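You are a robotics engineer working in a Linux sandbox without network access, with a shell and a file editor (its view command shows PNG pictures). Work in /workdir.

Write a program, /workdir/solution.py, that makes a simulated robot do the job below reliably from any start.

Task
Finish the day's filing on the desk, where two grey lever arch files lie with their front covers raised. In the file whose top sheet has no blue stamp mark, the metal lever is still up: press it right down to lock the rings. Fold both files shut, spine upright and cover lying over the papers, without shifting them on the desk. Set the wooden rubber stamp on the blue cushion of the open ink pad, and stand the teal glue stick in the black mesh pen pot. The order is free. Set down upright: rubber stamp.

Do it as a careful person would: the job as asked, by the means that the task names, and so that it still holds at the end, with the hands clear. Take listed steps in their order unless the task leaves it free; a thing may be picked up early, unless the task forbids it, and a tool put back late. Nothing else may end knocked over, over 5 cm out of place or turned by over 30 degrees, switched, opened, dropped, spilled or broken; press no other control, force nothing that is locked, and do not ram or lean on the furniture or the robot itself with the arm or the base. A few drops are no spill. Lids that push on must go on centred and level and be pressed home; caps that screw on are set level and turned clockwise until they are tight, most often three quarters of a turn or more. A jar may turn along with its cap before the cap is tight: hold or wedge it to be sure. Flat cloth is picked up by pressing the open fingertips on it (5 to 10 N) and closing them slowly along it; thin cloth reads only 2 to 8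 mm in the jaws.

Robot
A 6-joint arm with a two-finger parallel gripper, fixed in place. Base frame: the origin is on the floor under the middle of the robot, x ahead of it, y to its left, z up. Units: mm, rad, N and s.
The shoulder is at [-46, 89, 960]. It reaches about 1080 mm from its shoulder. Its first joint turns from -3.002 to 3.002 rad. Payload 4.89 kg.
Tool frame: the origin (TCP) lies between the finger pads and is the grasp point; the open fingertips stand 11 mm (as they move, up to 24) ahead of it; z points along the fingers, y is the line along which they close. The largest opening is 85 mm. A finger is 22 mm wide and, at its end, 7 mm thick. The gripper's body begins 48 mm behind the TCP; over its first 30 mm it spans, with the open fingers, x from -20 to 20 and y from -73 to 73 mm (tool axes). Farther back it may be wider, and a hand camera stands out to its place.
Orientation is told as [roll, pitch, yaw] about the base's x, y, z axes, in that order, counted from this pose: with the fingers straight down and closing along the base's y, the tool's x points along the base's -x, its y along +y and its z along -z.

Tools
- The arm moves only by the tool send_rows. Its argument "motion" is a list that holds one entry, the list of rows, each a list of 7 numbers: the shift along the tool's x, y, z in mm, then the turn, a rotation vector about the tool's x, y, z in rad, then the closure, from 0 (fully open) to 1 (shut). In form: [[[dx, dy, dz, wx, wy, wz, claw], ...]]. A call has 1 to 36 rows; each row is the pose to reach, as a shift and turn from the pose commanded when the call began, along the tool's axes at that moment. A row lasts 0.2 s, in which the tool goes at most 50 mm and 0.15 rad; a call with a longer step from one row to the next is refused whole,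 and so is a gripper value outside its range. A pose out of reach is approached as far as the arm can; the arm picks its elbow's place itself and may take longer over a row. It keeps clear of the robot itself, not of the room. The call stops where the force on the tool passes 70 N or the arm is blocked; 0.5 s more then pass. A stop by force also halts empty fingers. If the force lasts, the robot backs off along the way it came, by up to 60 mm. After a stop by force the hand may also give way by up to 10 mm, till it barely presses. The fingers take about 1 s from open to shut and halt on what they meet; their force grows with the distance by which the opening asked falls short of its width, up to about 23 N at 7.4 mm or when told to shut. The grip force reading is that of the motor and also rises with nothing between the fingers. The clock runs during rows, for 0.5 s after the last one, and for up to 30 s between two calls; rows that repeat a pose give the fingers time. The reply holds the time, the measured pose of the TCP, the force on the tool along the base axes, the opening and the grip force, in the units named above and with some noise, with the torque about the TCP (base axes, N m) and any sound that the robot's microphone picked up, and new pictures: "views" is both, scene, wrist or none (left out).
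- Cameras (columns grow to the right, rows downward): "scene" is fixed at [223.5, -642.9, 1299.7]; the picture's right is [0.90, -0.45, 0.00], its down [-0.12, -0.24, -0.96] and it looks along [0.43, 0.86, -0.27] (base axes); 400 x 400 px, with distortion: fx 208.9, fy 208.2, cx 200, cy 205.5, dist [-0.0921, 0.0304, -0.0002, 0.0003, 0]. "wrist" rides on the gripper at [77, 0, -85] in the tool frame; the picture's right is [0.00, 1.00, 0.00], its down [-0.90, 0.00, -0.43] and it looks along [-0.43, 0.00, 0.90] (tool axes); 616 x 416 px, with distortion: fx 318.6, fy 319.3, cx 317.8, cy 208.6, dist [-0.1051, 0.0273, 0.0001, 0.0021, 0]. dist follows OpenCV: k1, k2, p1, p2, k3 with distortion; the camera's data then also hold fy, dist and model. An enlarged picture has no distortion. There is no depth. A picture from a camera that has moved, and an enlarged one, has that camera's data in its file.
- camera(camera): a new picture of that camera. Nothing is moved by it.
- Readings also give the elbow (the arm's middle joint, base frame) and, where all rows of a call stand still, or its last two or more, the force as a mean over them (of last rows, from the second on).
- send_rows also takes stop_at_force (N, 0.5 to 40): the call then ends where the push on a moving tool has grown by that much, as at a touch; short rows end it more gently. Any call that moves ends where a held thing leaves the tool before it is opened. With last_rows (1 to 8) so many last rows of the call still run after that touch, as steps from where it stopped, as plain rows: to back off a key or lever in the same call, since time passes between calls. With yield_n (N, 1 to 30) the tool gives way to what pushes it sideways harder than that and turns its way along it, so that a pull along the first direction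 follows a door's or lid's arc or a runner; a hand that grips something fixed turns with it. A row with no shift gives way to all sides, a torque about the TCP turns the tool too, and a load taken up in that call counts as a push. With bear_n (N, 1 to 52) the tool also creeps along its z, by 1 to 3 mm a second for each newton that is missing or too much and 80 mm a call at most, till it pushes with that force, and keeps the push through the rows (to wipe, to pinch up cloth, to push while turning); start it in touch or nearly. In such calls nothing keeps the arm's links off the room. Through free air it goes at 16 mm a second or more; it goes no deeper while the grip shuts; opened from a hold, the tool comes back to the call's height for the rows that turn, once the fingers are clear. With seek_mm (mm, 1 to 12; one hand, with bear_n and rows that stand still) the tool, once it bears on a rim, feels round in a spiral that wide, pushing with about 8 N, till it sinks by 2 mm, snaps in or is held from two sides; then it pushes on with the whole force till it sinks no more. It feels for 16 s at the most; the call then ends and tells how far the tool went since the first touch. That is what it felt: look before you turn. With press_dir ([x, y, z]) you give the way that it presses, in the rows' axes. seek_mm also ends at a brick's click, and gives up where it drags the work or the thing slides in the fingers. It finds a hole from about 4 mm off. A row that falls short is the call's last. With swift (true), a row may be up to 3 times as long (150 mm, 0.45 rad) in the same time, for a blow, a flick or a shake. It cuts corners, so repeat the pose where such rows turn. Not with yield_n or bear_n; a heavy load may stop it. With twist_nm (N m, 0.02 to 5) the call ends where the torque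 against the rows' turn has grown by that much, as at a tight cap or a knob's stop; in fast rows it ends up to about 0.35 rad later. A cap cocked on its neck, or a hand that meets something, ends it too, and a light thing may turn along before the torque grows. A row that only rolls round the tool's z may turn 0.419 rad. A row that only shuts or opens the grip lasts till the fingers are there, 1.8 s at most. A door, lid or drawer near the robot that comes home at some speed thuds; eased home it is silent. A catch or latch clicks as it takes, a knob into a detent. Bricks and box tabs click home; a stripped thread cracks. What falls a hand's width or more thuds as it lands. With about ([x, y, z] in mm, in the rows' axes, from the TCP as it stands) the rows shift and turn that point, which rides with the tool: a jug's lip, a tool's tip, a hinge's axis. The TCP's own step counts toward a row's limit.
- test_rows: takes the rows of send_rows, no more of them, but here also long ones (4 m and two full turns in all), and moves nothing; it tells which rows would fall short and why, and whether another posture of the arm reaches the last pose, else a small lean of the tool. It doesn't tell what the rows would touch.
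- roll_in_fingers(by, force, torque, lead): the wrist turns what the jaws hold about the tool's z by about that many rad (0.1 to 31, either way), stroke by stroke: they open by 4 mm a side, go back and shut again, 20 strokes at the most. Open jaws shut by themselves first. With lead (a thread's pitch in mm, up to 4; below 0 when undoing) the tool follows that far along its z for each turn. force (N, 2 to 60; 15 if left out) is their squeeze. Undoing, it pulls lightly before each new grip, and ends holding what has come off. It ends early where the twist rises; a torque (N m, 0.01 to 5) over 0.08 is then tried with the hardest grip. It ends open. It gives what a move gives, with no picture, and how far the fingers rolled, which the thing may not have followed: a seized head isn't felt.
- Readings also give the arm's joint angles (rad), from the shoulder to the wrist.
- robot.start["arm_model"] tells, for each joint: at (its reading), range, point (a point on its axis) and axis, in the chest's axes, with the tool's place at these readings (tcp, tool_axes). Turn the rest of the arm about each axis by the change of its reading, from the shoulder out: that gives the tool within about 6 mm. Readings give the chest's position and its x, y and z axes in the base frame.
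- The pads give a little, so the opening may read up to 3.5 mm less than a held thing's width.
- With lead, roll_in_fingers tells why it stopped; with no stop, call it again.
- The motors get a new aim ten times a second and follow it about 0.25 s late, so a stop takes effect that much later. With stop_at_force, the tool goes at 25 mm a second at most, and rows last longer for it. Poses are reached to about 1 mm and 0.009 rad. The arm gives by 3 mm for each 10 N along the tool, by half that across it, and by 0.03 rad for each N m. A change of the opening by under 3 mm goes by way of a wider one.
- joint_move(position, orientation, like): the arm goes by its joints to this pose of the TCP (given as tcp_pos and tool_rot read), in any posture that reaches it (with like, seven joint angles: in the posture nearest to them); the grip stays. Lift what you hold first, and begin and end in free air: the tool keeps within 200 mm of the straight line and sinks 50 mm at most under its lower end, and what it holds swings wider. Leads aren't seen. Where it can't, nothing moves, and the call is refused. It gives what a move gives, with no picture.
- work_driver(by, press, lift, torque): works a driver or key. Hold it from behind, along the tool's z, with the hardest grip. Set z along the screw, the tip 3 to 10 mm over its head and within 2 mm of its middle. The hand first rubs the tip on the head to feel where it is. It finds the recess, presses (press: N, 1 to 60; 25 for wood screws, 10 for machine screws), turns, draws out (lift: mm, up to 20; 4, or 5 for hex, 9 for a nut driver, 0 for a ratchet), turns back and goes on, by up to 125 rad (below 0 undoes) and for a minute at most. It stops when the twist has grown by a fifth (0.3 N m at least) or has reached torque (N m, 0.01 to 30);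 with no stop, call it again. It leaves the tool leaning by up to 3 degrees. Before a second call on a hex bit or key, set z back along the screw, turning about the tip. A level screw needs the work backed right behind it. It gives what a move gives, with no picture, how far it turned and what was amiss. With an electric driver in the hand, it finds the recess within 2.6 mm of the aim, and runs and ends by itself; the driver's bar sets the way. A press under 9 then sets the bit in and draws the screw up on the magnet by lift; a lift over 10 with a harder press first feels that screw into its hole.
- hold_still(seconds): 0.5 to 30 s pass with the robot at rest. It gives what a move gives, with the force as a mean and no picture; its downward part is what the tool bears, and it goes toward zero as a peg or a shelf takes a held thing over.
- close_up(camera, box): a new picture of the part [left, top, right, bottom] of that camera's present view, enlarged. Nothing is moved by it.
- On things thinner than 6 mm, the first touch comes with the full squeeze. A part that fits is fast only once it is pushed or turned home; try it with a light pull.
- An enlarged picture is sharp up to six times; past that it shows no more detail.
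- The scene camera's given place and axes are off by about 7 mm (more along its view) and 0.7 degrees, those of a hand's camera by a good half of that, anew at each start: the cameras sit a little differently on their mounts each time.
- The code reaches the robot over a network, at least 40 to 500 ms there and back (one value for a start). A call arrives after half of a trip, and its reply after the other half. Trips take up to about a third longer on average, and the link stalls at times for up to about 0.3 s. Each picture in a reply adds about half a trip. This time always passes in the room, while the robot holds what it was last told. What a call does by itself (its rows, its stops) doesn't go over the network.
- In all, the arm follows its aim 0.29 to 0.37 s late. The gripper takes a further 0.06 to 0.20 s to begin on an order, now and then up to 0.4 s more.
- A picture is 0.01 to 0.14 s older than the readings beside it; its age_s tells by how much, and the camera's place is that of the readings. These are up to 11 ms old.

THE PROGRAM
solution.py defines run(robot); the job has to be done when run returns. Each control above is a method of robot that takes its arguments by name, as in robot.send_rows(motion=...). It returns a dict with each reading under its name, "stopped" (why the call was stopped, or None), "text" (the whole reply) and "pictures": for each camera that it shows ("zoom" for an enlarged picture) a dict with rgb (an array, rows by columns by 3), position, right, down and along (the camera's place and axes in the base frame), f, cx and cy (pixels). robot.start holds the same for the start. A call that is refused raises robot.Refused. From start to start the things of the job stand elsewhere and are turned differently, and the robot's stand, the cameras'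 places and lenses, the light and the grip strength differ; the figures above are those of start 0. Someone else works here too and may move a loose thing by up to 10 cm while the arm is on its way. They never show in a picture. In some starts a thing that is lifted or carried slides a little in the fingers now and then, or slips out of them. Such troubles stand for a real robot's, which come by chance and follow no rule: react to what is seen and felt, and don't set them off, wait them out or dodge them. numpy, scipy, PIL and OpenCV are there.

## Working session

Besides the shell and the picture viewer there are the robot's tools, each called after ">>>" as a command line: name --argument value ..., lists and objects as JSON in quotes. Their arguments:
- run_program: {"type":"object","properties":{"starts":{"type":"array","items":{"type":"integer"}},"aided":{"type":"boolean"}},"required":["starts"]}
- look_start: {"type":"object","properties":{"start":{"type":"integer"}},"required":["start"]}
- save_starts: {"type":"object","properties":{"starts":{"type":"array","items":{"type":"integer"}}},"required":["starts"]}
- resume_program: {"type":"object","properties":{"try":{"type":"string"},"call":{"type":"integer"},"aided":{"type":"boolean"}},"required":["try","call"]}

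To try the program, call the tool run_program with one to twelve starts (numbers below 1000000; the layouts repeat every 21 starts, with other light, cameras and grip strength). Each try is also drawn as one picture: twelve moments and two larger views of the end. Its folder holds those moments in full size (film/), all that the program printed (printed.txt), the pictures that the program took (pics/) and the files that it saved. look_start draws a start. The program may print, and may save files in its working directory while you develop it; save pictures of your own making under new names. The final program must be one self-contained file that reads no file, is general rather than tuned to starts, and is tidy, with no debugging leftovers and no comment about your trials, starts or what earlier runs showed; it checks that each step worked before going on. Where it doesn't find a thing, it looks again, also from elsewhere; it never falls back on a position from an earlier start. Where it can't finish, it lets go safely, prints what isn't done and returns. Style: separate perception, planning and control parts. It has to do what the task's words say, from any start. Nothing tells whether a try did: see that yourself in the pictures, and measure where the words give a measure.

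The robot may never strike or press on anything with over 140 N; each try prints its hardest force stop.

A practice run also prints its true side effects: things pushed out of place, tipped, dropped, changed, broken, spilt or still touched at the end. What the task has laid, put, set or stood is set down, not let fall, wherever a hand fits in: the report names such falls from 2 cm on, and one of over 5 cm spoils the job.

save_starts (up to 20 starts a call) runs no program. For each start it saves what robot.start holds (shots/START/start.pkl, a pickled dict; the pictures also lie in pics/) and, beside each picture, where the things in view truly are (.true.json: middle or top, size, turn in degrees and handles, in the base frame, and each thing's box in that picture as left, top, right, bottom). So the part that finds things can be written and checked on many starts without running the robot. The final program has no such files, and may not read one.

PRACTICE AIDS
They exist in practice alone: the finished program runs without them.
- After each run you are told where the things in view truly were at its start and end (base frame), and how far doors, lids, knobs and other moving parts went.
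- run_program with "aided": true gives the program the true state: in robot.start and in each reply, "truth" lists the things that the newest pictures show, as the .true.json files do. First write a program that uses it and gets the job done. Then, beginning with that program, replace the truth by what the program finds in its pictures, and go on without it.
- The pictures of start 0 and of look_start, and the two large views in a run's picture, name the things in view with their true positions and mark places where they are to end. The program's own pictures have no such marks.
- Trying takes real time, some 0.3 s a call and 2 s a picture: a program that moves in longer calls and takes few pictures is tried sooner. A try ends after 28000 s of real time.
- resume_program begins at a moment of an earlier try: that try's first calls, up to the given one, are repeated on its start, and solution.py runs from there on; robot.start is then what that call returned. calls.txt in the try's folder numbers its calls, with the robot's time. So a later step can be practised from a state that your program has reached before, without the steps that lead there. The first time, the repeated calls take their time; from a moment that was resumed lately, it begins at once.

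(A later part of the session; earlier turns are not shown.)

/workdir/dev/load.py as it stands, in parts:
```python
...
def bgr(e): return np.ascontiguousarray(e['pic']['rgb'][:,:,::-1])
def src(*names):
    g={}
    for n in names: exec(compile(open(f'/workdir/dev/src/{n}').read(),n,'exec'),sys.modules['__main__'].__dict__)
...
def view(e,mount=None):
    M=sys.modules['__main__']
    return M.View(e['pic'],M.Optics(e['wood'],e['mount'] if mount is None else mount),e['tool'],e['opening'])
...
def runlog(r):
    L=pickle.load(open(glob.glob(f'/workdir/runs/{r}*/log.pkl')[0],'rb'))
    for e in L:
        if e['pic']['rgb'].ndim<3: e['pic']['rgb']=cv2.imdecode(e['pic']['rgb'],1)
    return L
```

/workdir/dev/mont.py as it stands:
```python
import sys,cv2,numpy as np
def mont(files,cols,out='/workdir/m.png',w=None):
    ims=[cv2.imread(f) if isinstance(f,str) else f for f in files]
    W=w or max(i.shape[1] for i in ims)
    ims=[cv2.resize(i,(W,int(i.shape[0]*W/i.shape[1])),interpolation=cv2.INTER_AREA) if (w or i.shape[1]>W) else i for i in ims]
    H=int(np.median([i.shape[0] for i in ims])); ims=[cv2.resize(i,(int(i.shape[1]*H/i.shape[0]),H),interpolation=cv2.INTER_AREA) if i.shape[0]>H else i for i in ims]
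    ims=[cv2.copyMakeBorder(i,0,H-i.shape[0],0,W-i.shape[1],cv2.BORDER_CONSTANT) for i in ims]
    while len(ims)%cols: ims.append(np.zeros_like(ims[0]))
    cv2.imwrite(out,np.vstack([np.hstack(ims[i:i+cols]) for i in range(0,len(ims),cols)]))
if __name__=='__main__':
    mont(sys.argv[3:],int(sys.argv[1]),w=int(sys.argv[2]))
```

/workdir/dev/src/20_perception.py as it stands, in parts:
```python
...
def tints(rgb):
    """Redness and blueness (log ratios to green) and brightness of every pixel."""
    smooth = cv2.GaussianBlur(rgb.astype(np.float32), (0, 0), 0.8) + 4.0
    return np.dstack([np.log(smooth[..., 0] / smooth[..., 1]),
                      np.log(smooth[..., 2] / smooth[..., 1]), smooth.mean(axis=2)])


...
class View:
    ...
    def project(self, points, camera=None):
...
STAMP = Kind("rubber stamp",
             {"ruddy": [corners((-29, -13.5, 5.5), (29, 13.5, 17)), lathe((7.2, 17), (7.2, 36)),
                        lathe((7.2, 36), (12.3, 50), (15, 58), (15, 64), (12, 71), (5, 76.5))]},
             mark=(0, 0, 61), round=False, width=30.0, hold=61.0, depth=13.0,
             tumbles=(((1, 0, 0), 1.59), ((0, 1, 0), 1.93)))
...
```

```bash
cd /workdir; for s in 53 56 57 58; do echo "== $s"; grep -E "INJECT|search|in hand|opening|TROUBLE (pick|carry|set)|set_down|stop:|False" runs/019_start$s/trace.txt | sed 's/stopped in row/r/; s/the force on the tool changed by as much a*//; s/ \+/ /g' | awk '{k=$0; sub(/^\[[^]]*\]/,"",k); if(k!=p)print; p=k}' | awk '/INJECT drop/{f=1} f' | cut -c1-175 | head -24; done
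```

```text
== 53
[183 334s] INJECT drop rubber stamp [ 567.45 -502.18 824.99]
[191 345s] rubb False q-1.00 s1.1 d0.0 [ 567.4 -502. 835.2] y-166 t7 true [520.0, -487.0, 789.0] y32.0 t0
[195 351s] rubb False q-1.00 s1.3 d0.0 [ 567.4 -502. 835.2] y-166 t7 true [520.0, -487.0, 789.0] y32.0 t0
[195 351s] search rubber stamp q0.81 s1.2 [ 521.5 -485.8 750. ] y31 t0 true [520.0, -487.0, 789.0] y32.0 t0
[212 374s] opening 31.0 tilt 0.0
[213 374s] in hand q0.84 s1.5 hold[ 1.04 0.96 12.05] turn[-2.18 -0.58 0.45] centre[ 522.29 -485.04 786.27] [ 523.4 -486.1 747.3] y32 t2 true [521.0, -485.0, 789.0] y32.0 t0
[214 377s] INJECT move ink pad [40.04 1.31 0. ]
[218 382s] in hand q0.93 s1.6 hold[0.94 0.8 8.79] turn[1.73 0.44 0.47] centre[ 634.3 -609.92 833.51] [ 634.2 -610.3 794.5] y-32 t1 true [633.0, -610.0, 833.0] y-33.0 t0
[218 382s] ink False q-0.53 s0.6 d0.0 [ 632.9 -610.2 750. ] y-33 t0 true [590.0, -613.0, 764.0] y-33.0 tNone
[222 390s] in hand q0.78 s1.5 hold[ 0.84 0.88 11.57] turn[-0.61 -0.16 -0.47] centre[ 557.49 -584.48 1044.81] [ 565.2 -586.9 1006.7] y57 t12 true [556.0, -585.0, 1047.0] y57.0 
[222 390s] ink False q-0.06 s1.0 d0.0 [ 632.9 -610.2 750. ] y-33 t0 true [590.0, -613.0, 764.0] y-33.0 tNone
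[226 395s] in hand q0.87 s1.5 hold[ 1.4 0.79 11.46] turn[-0.03 -0.01 0.2 ] centre[ 613.38 -532.47 1044.6 ] [ 615.2 -540. 1006.4] y1 t12 true [612.0, -532.0, 1047.0] y0.0 t9
[226 395s] ink False q-0.14 s1.0 d0.0 [ 632.9 -610.2 750. ] y-33 t0 true [590.0, -613.0, 764.0] y-33.0 tNone
[226 395s] search ink pad q0.99 s1.0 [ 591.7 -612.2 750. ] y146 t0 true [590.0, -613.0, 764.0] y-33.0 tNone
[230 401s] in hand q0.92 s1.6 hold[1.33 0.9 9.21] turn[ 1.53 0.4 -0.25] centre[ 592.99 -612.17 833.4 ] [ 592.8 -612.6 794.4] y-33 t1 true [592.0, -612.0, 833.0] y-33.0 t0
[230 401s] set_down rubber stamp 
[233 408s] stop: r 11: [ 592.8 -613.8 834.2] [0.1, -0.6, 0.3]
[252 431s] INJECT move glue stick [39.68 -2.32 0. ]
[258 446s] glue False q-1.00 s1.0 d0.0 [ 749. -510.5 750. ] y0 t0 true [707.0, -509.0, 798.0] y-123.0 t0
[258 446s] TROUBLE pick_up something has been moved
[271 464s] glue False q-1.32 s1.0 d0.0 [ 749. -510.5 750. ] y0 t0 true [707.0, -509.0, 798.0] y-123.0 t0
[275 469s] glue False q-1.60 s1.0 d0.0 [ 749. -510.5 750. ] y0 t0 true [707.0, -509.0, 798.0] y-123.0 t0
[275 469s] search glue stick q0.91 s1.0 [ 709. -508.1 750. ] y0 t0 true [707.0, -509.0, 798.0] y-123.0 t0
[293 501s] opening 24.8 tilt 37.0
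== 56
[186 315s] INJECT drop rubber stamp [788.34 58.07 819.94]
[194 325s] rubb False q-0.81 s1.3 d0.0 [787.9 58.1 829.8] y142 t6 true [877.0, 62.0, 774.0] y118.0 t74
[198 330s] rubb False q-0.95 s1.1 d0.0 [787.9 58.1 829.8] y142 t6 true [877.0, 62.0, 774.0] y118.0 t74
[198 330s] search rubber stamp q0.86 s1.9 [836.8 42.3 780.2] y117 t91 true [877.0, 62.0, 774.0] y118.0 t74
[215 350s] opening 31.3 tilt 1.0
[216 350s] in hand q0.80 s1.8 hold[ 0.06 -0.15 18.37] turn[-1.69 -0.03 -2.23] centre[873.27 60.51 780.1 ] [838.9 42.2 779.7] y118 t89 true [877.0, 62.0, 774.0] y119.0 t74
[217 352s] INJECT move ink pad [ 47.99 -15.84 0. ]
[221 355s] in hand q0.73 s1.8 hold[ 0.29 0.16 17.05] turn[-1.15 -0.03 1.04] centre[814.41 58.16 797.29] [776.8 48.1 796.1] y105 t88 true [818.0, 59.0, 790.0] y105.0 t74
[225 358s] in hand q0.74 s1.8 hold[ 0.22 0.23 16.67] turn[-1.24 -0.04 0.96] centre[784.06 48.15 797.13] [746.4 38. 795.9] y105 t88 true [788.0, 49.0, 790.0] y105.0 t74
[229 361s] in hand q0.74 s1.8 hold[ 0.14 -0.08 17.34] turn[-1.23 -0.05 -0.18] centre[774.22 33.03 797.17] [736.6 22.9 795.9] y105 t88 true [778.0, 34.0, 790.0] y105.0 t74
[229 361s] set_down rubber stamp 
[232 367s] stop: r 11: [795.9 39. 784.7] [0.3, -0.1, 1.0]
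[239 376s] ink False q-0.43 s1.0 d0.0 [966.2 36.6 750. ] y-76 t0 true [917.0, 51.0, 764.0] y-75.0 tNone
[243 380s] ink False q-0.48 s1.0 d0.0 [966.2 36.6 750. ] y-76 t0 true [917.0, 51.0, 764.0] y-75.0 tNone
[247 385s] ink False q-0.45 s1.0 d0.0 [966.2 36.6 750. ] y-76 t0 true [917.0, 51.0, 764.0] y-75.0 tNone
[247 385s] search ink pad q0.99 s1.0 [917.5 51.8 750. ] y104 t0 true [917.0, 51.0, 764.0] y-75.0 tNone
[262 403s] rubb False q-1.00 s1.7 d0.0 [741.1 23.6 766.2] y106 t91 true [784.0, -52.0, 766.0] y105.0 t89
[262 403s] TROUBLE pick_up something has been moved
[268 410s] rubb False q-1.00 s1.9 d0.0 [741.1 23.6 766.2] y106 t91 true [784.0, -52.0, 766.0] y105.0 t89
[272 415s] rubb False q-1.00 s2.0 d0.0 [741.1 23.6 766.2] y106 t91 true [784.0, -52.0, 766.0] y105.0 t89
[272 415s] search rubber stamp q0.93 s2.0 [743.7 -62. 766.2] y104 t91 true [784.0, -52.0, 766.0] y105.0 t89
[281 425s] TROUBLE pick_up no clear way was found
[335 487s] INJECT move glue stick [ 13.82 -68.95 0. ]
[341 500s] glue False q-1.03 s1.0 d0.0 [707. 167.2 750. ] y0 t0 true [692.0, 235.0, 798.0] y124.0 t0
== 57
[184 325s] INJECT drop rubber stamp [ 494.74 -543.13 846.86]
[193 342s] rubb False q-1.00 s1.4 d0.0 [ 494.7 -543.4 856.7] y78 t2 true [431.0, -525.0, 766.0] y72.0 t89
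[197 347s] rubb False q-1.00 s1.3 d0.0 [ 494.7 -543.4 856.7] y78 t2 true [431.0, -525.0, 766.0] y72.0 t89
[197 347s] search rubber stamp q0.45 s1.9 [ 467.2 -532.6 786.5] y-14 t111 true [431.0, -525.0, 766.0] y72.0 t89
[215 376s] opening 30.8 tilt 58.0
[216 376s] in hand q0.42 s2.0 hold[-7.2 0.07 18.12] turn[-0.47 -7.79 4.22] centre[ 426.76 -523.24 762.96] [ 463.5 -532.9 771.6] y-39 t103 true [431.0, -525.0, 766.0] y72.0 t89
[217 378s] INJECT move ink pad [-46.46 12.65 0. ]
[226 378s] TROUBLE carry no clear way was found
[276 403s] in hand q0.40 s2.0 hold[-9.13 0.2 26.48] turn[-0.1 -0.36 20.98] centre[ 464.76 -640.76 819.03] [ 466.1 -646.3 780.4] y-50 t8 true [463.0, -632.0, 818.0] y-166.0 t22
[276 403s] ink False q-0.59 s1.0 d0.0 [ 665.7 -712. 750. ] y16 t0 true [713.0, -725.0, 764.0] y16.0 tNone
[280 409s] in hand q0.65 s2.0 hold[-10.05 0.52 29.77] turn[-0.81 -1.28 11.31] centre[ 555.55 -669.33 1016.26] [ 539.8 -663.3 981.1] y20 t26 true [546.0, -665.0, 1023.0] y-112.
[284 414s] in hand q0.65 s2.0 hold[-9.76 0.33 30.33] turn[-0.88 -1.34 13.18] centre[ 642.39 -595.97 1015.84] [ 638.9 -579.6 980.6] y-36 t25 true [641.0, -585.0, 1023.0] y-169.
[284 414s] search ink pad q-1.00 s0.4 [ 794. -873.8 750. ] y131 t0 true [713.0, -725.0, 764.0] y16.0 tNone
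[288 418s] in hand q0.63 s2.0 hold[-9.68 0.32 30.97] turn[-0.84 -1.31 11.98] centre[ 471.01 -510.97 1175.47] [ 464.4 -490.1 1143.2] y-28 t34 true [469.0, -502.0, 1185.0] y-164
[292 423s] in hand q0.62 s2.0 hold[-10.12 0.52 31.48] turn[-0.91 -1.43 12.03] centre[ 468.96 -496.38 1174.9 ] [ 449.9 -485.5 1142.7] y14 t34 true [461.0, -491.0, 1185.0] y-121
[292 423s] search ink pad q0.91 s0.8 [ 712.2 -723.8 750. ] y15 t0 true [713.0, -725.0, 764.0] y16.0 tNone
[296 431s] in hand q0.44 s2.0 hold[-11.28 0.43 30.71] turn[-1.04 -1.63 12.25] centre[ 473.96 -629.43 822.01] [ 480.1 -631.6 783.6] y2 t10 true [463.0, -620.0, 821.0] y-126.0 t
[296 431s] set_down rubber stamp 
[299 436s] stop: r 10: [ 445.6 -609.6 826.1] [0.2, 0.3, 1.3]
[306 447s] rubb False q0.04 s1.4 d0.0 [ 460.2 -623.8 750. ] y-15 t0 true [472.0, -627.0, 789.0] y-120.0 t0
[310 451s] rubb False q0.13 s1.1 d0.0 [ 460.2 -623.8 750. ] y-15 t0 true [472.0, -627.0, 789.0] y-120.0 t0
[314 456s] search rubber stamp q0.91 s1.3 [ 472.4 -626.7 750. ] y59 t0 true [472.0, -627.0, 789.0] y-120.0 t0
[322 465s] INJECT move glue stick [ 59.06 -43.54 0. ]
[327 472s] glue False q-1.35 s1.0 d0.0 [ 612.1 -482.5 750. ] y0 t0 true [552.0, -439.0, 798.0] y-111.0 t0
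== 58
[183 304s] INJECT drop rubber stamp [665.94 19.84 779.68]
[191 315s] rubb False q-1.00 s1.2 d0.0 [665.6 19.3 789. ] y20 t2 true [620.0, 81.0, 766.0] y35.0 t89
[195 320s] rubb False q-1.00 s1.3 d0.0 [665.6 19.3 789. ] y20 t2 true [620.0, 81.0, 766.0] y35.0 t89
[195 320s] search rubber stamp q0.46 s2.2 [645. 41. 766.2] y-148 t91 true [620.0, 81.0, 766.0] y35.0 t89
[213 345s] opening 30.9 tilt 46.0
[214 345s] in hand q0.61 s2.0 hold[-1.63 -0.69 20.16] turn[-1.16 0.02 2.83] centre[619.98 82.61 761.45] [640.7 49.6 761.4] y-148 t90 true [621.0, 81.0, 766.0] y34.0 t89
[215 348s] INJECT move ink pad [-57.59 -44.03 0. ]
[224 348s] TROUBLE carry no clear way was found
[273 365s] in hand q-0.04 s2.0 hold[-3.01 -0.87 25.39] turn[ 1.41 -0.06 0.01] centre[800.12 108.64 815.47] [800.3 108.4 776.5] y-177 t0 true [800.0, 101.0, 816.0] y0.0 t3
[273 365s] set_down rubber stamp 
[275 368s] stop: r 4: [799.4 88.5 836.3] [0.0, 0.8, 1.4]
[276 370s] TROUBLE set_down the rubber stamp met something on its way down
[276 370s] TROUBLE carry the rubber stamp met something on its way down
[280 372s] in hand q-0.04 s2.0 hold[-3.1 -1.01 25.38] turn[ 0.11 -0.01 0.33] centre[800.24 109.09 815.05] [800.4 109.8 776.1] y-177 t1 true [800.0, 100.0, 816.0] y0.0 t3
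[280 372s] set_down rubber stamp 
[283 377s] stop: r 4: [799.7 88.9 833.3] [0.8, -0.1, 1.0]
[294 394s] ink False q-0.70 s1.0 d0.0 [666.3 -61.7 750. ] y2 t0 true [726.0, -21.0, 764.0] y2.0 tNone
[302 402s] ink False q-0.68 s1.0 d0.0 [666.3 -61.7 750. ] y2 t0 true [726.0, -21.0, 764.0] y2.0 tNone
[302 402s] search ink pad q0.98 s1.0 [725.6 -20.5 750. ] y2 t0 true [726.0, -21.0, 764.0] y2.0 tNone
[306 407s] INJECT move glue stick [39.03 30.64 0. ]
[311 414s] glue False q-1.36 s1.0 d0.0 [590.7 -36. 750. ] y0 t0 true [551.0, -67.0, 798.0] y-53.0 t0
[311 414s] TROUBLE pick_up something has been moved
[317 421s] glue False q-1.44 s1.0 d0.0 [590.7 -36. 750. ] y0 t0 true [551.0, -67.0, 798.0] y-53.0 t0
[321 426s] search glue stick q0.90 s1.0 [551.5 -66.8 750. ] y0 t0 true [551.0, -67.0, 798.0] y-53.0 t0
```

```bash
cd /workdir/dev; cat > t14.py <<'P'
from load import *
src('10_head.py','20_perception.py')
ims=[]
for r,calls in (('019_start57',(193,197,216,276)),('019_start58',(191,195,214,273)),('019_start56',(198,216,272))):
    L=runlog(r)
    for e in L:
        if e['call'] not in calls: continue
        v=view(e); t=e['truth'][STAMP.name]; c=v.project(np.array(t['centre'],float)); R=60 if not e['held'] else 100
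        o=np.clip(np.round(c-R).astype(int),0,[616-2*R,416-2*R]); cr=np.s_[o[1]:o[1]+2*R,o[0]:o[0]+2*R]; z=120/R
        a=cv2.resize(cv2.convertScaleAbs(bgr(e)[cr],alpha=1.4),None,fx=z,fy=z,interpolation=cv2.INTER_CUBIC)
        b=cv2.resize(cv2.cvtColor((v.colours['ruddy'][cr]*255).astype(np.uint8),cv2.COLOR_GRAY2BGR),None,fx=z,fy=z)
        ims.append(np.hstack([a,b]))
mont(ims,4)
P
python3 t14.py; grep -E "INJECT drop glue" -A14 ../runs/019_start53/trace.txt | grep -E "search|INJ" | cut -c1-170;  grep -E "search glue|search rub" ../runs/019_start5[678]/trace.txt | tail -12 | cut -c17-170
```

```text
[298 508s]  INJECT drop glue stick [ 713.78 -574.43  838.43]
[317 534s]    search glue stick q0.99 s1.0 [ 581.  -543.3  762.2] y55 t90 true [667.0, -601.0, 771.0] y-137.0 t80
t57/trace.txt:[138 258s]    search glue stick q0.86 s1.0 [ 553.  -438.7  750. ] y0 t0 true [552.0, -439.0, 798.0] y-111.0 t0
t57/trace.txt:[162 295s]    search rubber stamp q0.92 s1.1 [ 468.3 -515.6  750. ] y77 t0 true [468.0, -516.0, 789.0] y77.0 t0
t57/trace.txt:[197 347s]    search rubber stamp q0.45 s1.9 [ 467.2 -532.6  786.5] y-14 t111 true [431.0, -525.0, 766.0] y72.0 t89
t57/trace.txt:[314 456s]    search rubber stamp q0.91 s1.3 [ 472.4 -626.7  750. ] y59 t0 true [472.0, -627.0, 789.0] y-120.0 t0
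t57/trace.txt:[337 484s]    search glue stick q0.91 s1.0 [ 552.8 -438.9  750. ] y0 t0 true [552.0, -439.0, 798.0] y-111.0 t0
t57/trace.txt:[371 527s]    search glue stick q0.64 s1.0 [ 573.8 -480.3  762.2] y42 t90 true [603.0, -514.0, 763.0] y-138.0 t90
t58/trace.txt:[138 253s]    search rubber stamp q0.84 s1.1 [617.3  55.6 750. ] y18 t0 true [617.0, 56.0, 789.0] y20.0 t0
t58/trace.txt:[138 253s]    search glue stick q0.93 s1.0 [551.1 -67.7 750. ] y0 t0 true [551.0, -67.0, 798.0] y-53.0 t0
t58/trace.txt:[161 279s]    search rubber stamp q0.94 s1.2 [617.3  56.2 750. ] y20 t0 true [617.0, 56.0, 789.0] y20.0 t0
t58/trace.txt:[195 320s]    search rubber stamp q0.46 s2.2 [645.   41.  766.2] y-148 t91 true [620.0, 81.0, 766.0] y35.0 t89
t58/trace.txt:[321 426s]    search glue stick q0.90 s1.0 [551.5 -66.8 750. ] y0 t0 true [551.0, -67.0, 798.0] y-53.0 t0
t58/trace.txt:[355 470s]    search glue stick q0.94 s1.0 [667.9 -59.3 762.2] y-44 t90 true [634.0, -94.0, 763.0] y-44.0 t90
```

View /workdir/m.png

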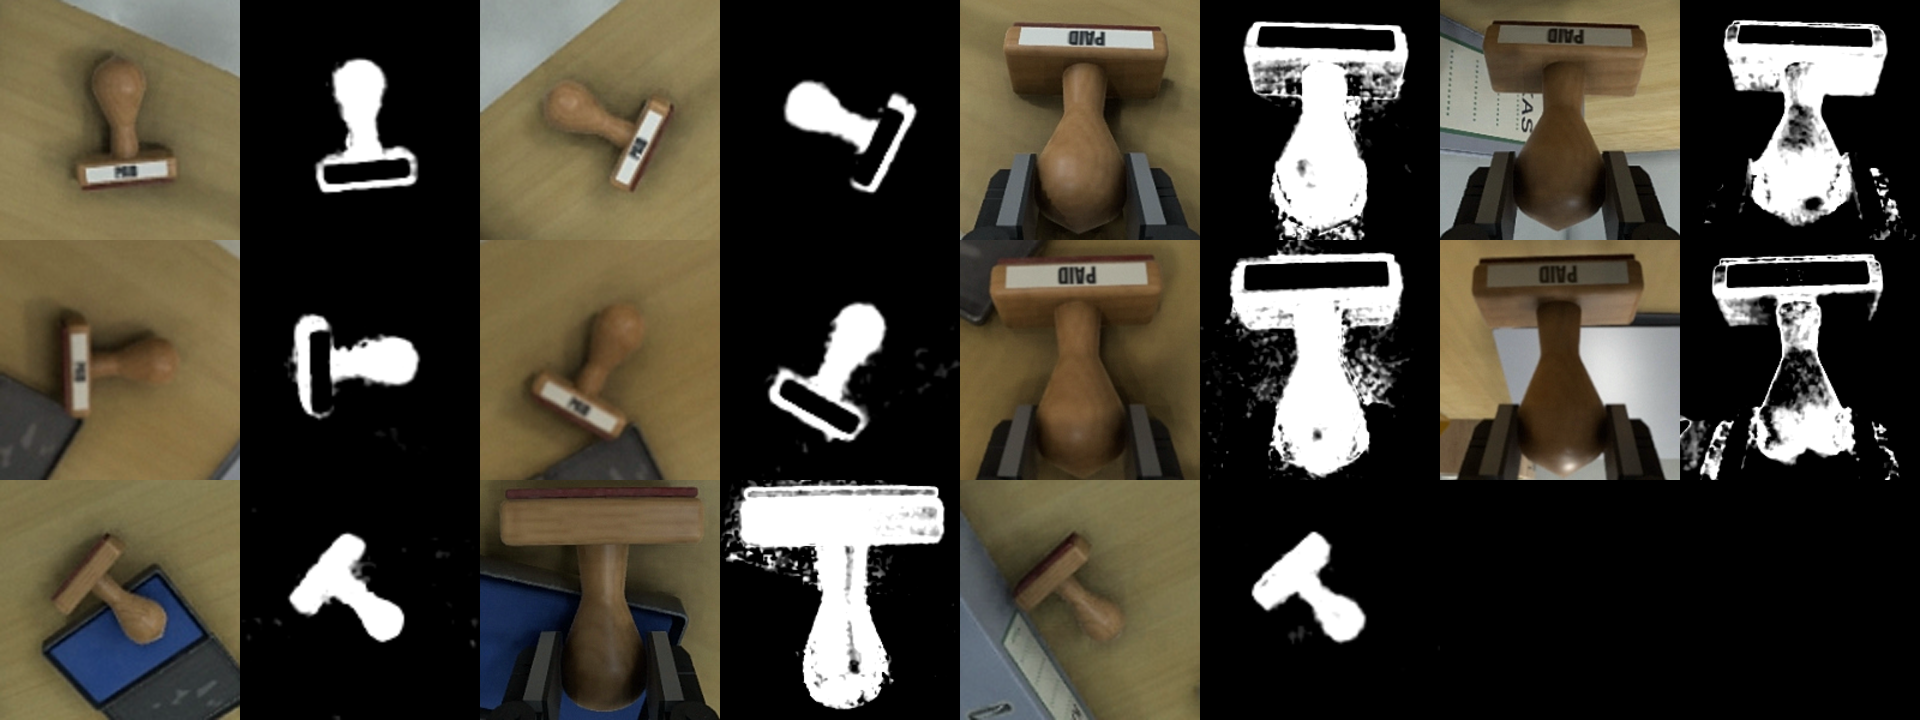

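```bash
cd /workdir; awk -F'[[ ]' '$2>=229 && $2<=262' runs/019_start56/trace.txt | grep -vE "ink |pen |glue" | cut -c1-150; sed -n '250,263p' runs/019_start56/calls.txt | cut -c1-150; cd dev; cat > t15.py <<'P'
from load import *
src('10_head.py','20_perception.py')
np.set_printoptions(precision=2,suppress=True,linewidth=200)
for r,call in (('019_start58',273),('019_start57',276),('019_start57',216)):
    e=[e for e in runlog(r) if e['call']==call][0]; T=tints(e['pic']['rgb'])-e['wood']*[1,1,0]
    t=e['truth'][STAMP.name]; v=view(e); c=np.round(v.project(np.array(t['centre'],float))).astype(int)
    print(r,[T[c[1]+d,c[0]] for d in (-45,-20,0,20,40)])
for r in ('016_start1','016_start6','018_start45','019_start58'):
    X=[]
    for e in runlog(r)[:25]:
        v=view(e); T=tints(e['pic']['rgb'])-e['wood']*[1,1,0]; m=cv2.erode((v.colours['orange']*v.clear>.1).astype(np.uint8),np.ones((7,7)))>0; X.append(T[m])
    X=np.vstack(X); print(r,len(X),np.percentile(X[:,:2],[5,25,50,75,95],axis=0).T)
P
python3 t15.py
```

```text
[229 361s]    in hand q0.74 s1.8 hold[ 0.14 -0.08 17.34] turn[-1.23 -0.05 -0.18] centre[774.22  33.03 797.17] [736.6  22.9 795.9] y105 t88 true [778.0
[229 361s]    grip kept centre [774.42  33.16 795.98] [736.8  23.1 796.7] y105 t91
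[229 361s]   set_down rubber stamp  
[232 367s]     stop: stopped in row 11: the force on the tool changed by as much  [795.9  39.  784.7] [0.3, -0.1, 1.0]
[243 380s]    rubb True q0.96 s1.2 d2.1 [738.4  24.  766.2] y105 t91 true [777.0, 34.0, 766.0] y105.0 t89
[247 385s]    rubb True q0.95 s1.3 d2.6 [740.3  22.2 766.2] y106 t91 true [777.0, 34.0, 766.0] y105.0 t89
[251 390s]    rubb True q0.90 s1.5 d2.7 [739.   24.6 766.2] y105 t91 true [777.0, 34.0, 766.0] y105.0 t89
[251 390s]  inspect rubber stamp
[255 394s]    rubb True q0.97 s1.9 d1.9 [738.4  22.7 766.2] y106 t91 true [777.0, 34.0, 766.0] y105.0 t89
[255 394s]  pick_up rubber stamp
[260 399s]    rubb True q0.95 s1.9 d2.8 [741.1  23.6 766.2] y106 t91 true [777.0, 34.0, 766.0] y105.0 t89
[262 403s]    rubb False q-1.00 s1.7 d0.0 [741.1  23.6 766.2] y106 t91 true [784.0, -52.0, 766.0] y105.0 t89
[262 403s]   TROUBLE pick_up something has been moved
[262 403s]  TROUBLE put_away something has been moved
250 389.8 s joint_move
251 390.0 s camera
252 390.4 s test_rows
253 392.6 s send_rows
254 393.6 s joint_move
255 393.8 s camera
256 395.7 s send_rows
257 395.9 s test_rows
258 398.1 s send_rows
259 399.2 s joint_move
260 399.4 s camera
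261 403.0 s send_rows
262 403.1 s camera
263 404.9 s send_rows
019_start58 [array([ 0.26, -0.15, 20.01]), array([ 0.17, -0.09, 32.77]), array([ 0.26, -0.36, 29.57]), array([ 0.24, -0.3 , 31.14]), array([ 0.18, -0.25, 32.85])]
019_start57 [array([ 0.2 , -0.16, 30.76]), array([ 0.18, -0.13, 43.97]), array([ 0.24, -0.24, 39.78]), array([ 0.22, -0.21, 41.68]), array([ 0.16, -0.12, 43.26])]
019_start57 [array([ 0.11,  0.04, 61.65]), array([ 0.13,  0.06, 82.45]), array([ 0.13,  0.01, 81.55]), array([ 0.14,  0.  , 79.2 ]), array([ 0.12,  0.03, 79.44])]
016_start1 70531 [[ 0.09  0.12  0.14  0.17  0.23]
 [-1.15 -0.78 -0.7  -0.61 -0.5 ]]
016_start6 61752 [[ 0.11  0.12  0.15  0.17  0.21]
 [-1.15 -0.83 -0.77 -0.67 -0.53]]
018_start45 58578 [[ 0.1   0.12  0.14  0.16  0.21]
 [-1.2  -0.77 -0.7  -0.63 -0.52]]
019_start58 74783 [[ 0.1   0.12  0.13  0.16  0.2 ]
 [-1.29 -0.9  -0.84 -0.76 -0.58]]
```

```bash
cd /workdir; ls; ls dev dev/src runs | head -120; wc -l dev/src/*.py; cat dev/build.sh; cat dev/ed.py
```

```text
dev
m.png
m_scene.png
m_w1.png
m_w2.png
pics
runs
shots
show.py
solution.py
start0
dev:
build.sh
dbg.py
ed.py
inject.py
load.py
mont.py
src
t1.py
t10.py
t11.py
t12.py
t13.py
t14.py
t15.py
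t2.py
t3.py
t4.py
t5.py
t6.py
t7.py
t8.py
t9.py
x1.py
x2.py
x3.py
x4.py
x5.py
x6.py
x7.py
xlib.py

dev/src:
10_head.py
20_perception.py
30_planning.py
40_control.py
50_task.py

runs:
003_start6
004_start6
005_start6
006_start6
007_start6
008_start6
009_start6
010_start6
011_start6
012_start6
013_start6
014_start0
014_start1
014_start12
014_start13
014_start24
014_start28
015_start6
016_start1
016_start5
016_start6
017_start0
017_start12
017_start13
017_start19
017_start2
017_start9
018_start12
018_start45
018_start46
018_start49
018_start50
018_start52
019_start53
019_start56
019_start57
019_start58
  166 dev/src/10_head.py
  580 dev/src/20_perception.py
  445 dev/src/30_planning.py
  107 dev/src/40_control.py
  415 dev/src/50_task.py
 1713 total
#!/bin/bash
cd /workdir
python3 - "$@" <<'P'
import sys,glob
parts=[open(f).read().strip('\n') for f in sorted(glob.glob('dev/src/*.py'))]
s='\n\n\n'.join(parts)+'\n'
for f in sys.argv[1:]: s+=open(f).read()
open('solution.py','w').write(s); compile(s,'solution.py','exec')
P
def sub(f,a,b):
    p='/workdir/dev/src/'+{'h':'10_head.py','p':'20_perception.py','l':'30_planning.py','c':'40_control.py','t':'50_task.py'}[f]
    s=open(p).read(); assert s.count(a)==1,(f,a,s.count(a)); open(p,'w').write(s.replace(a,b))
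```

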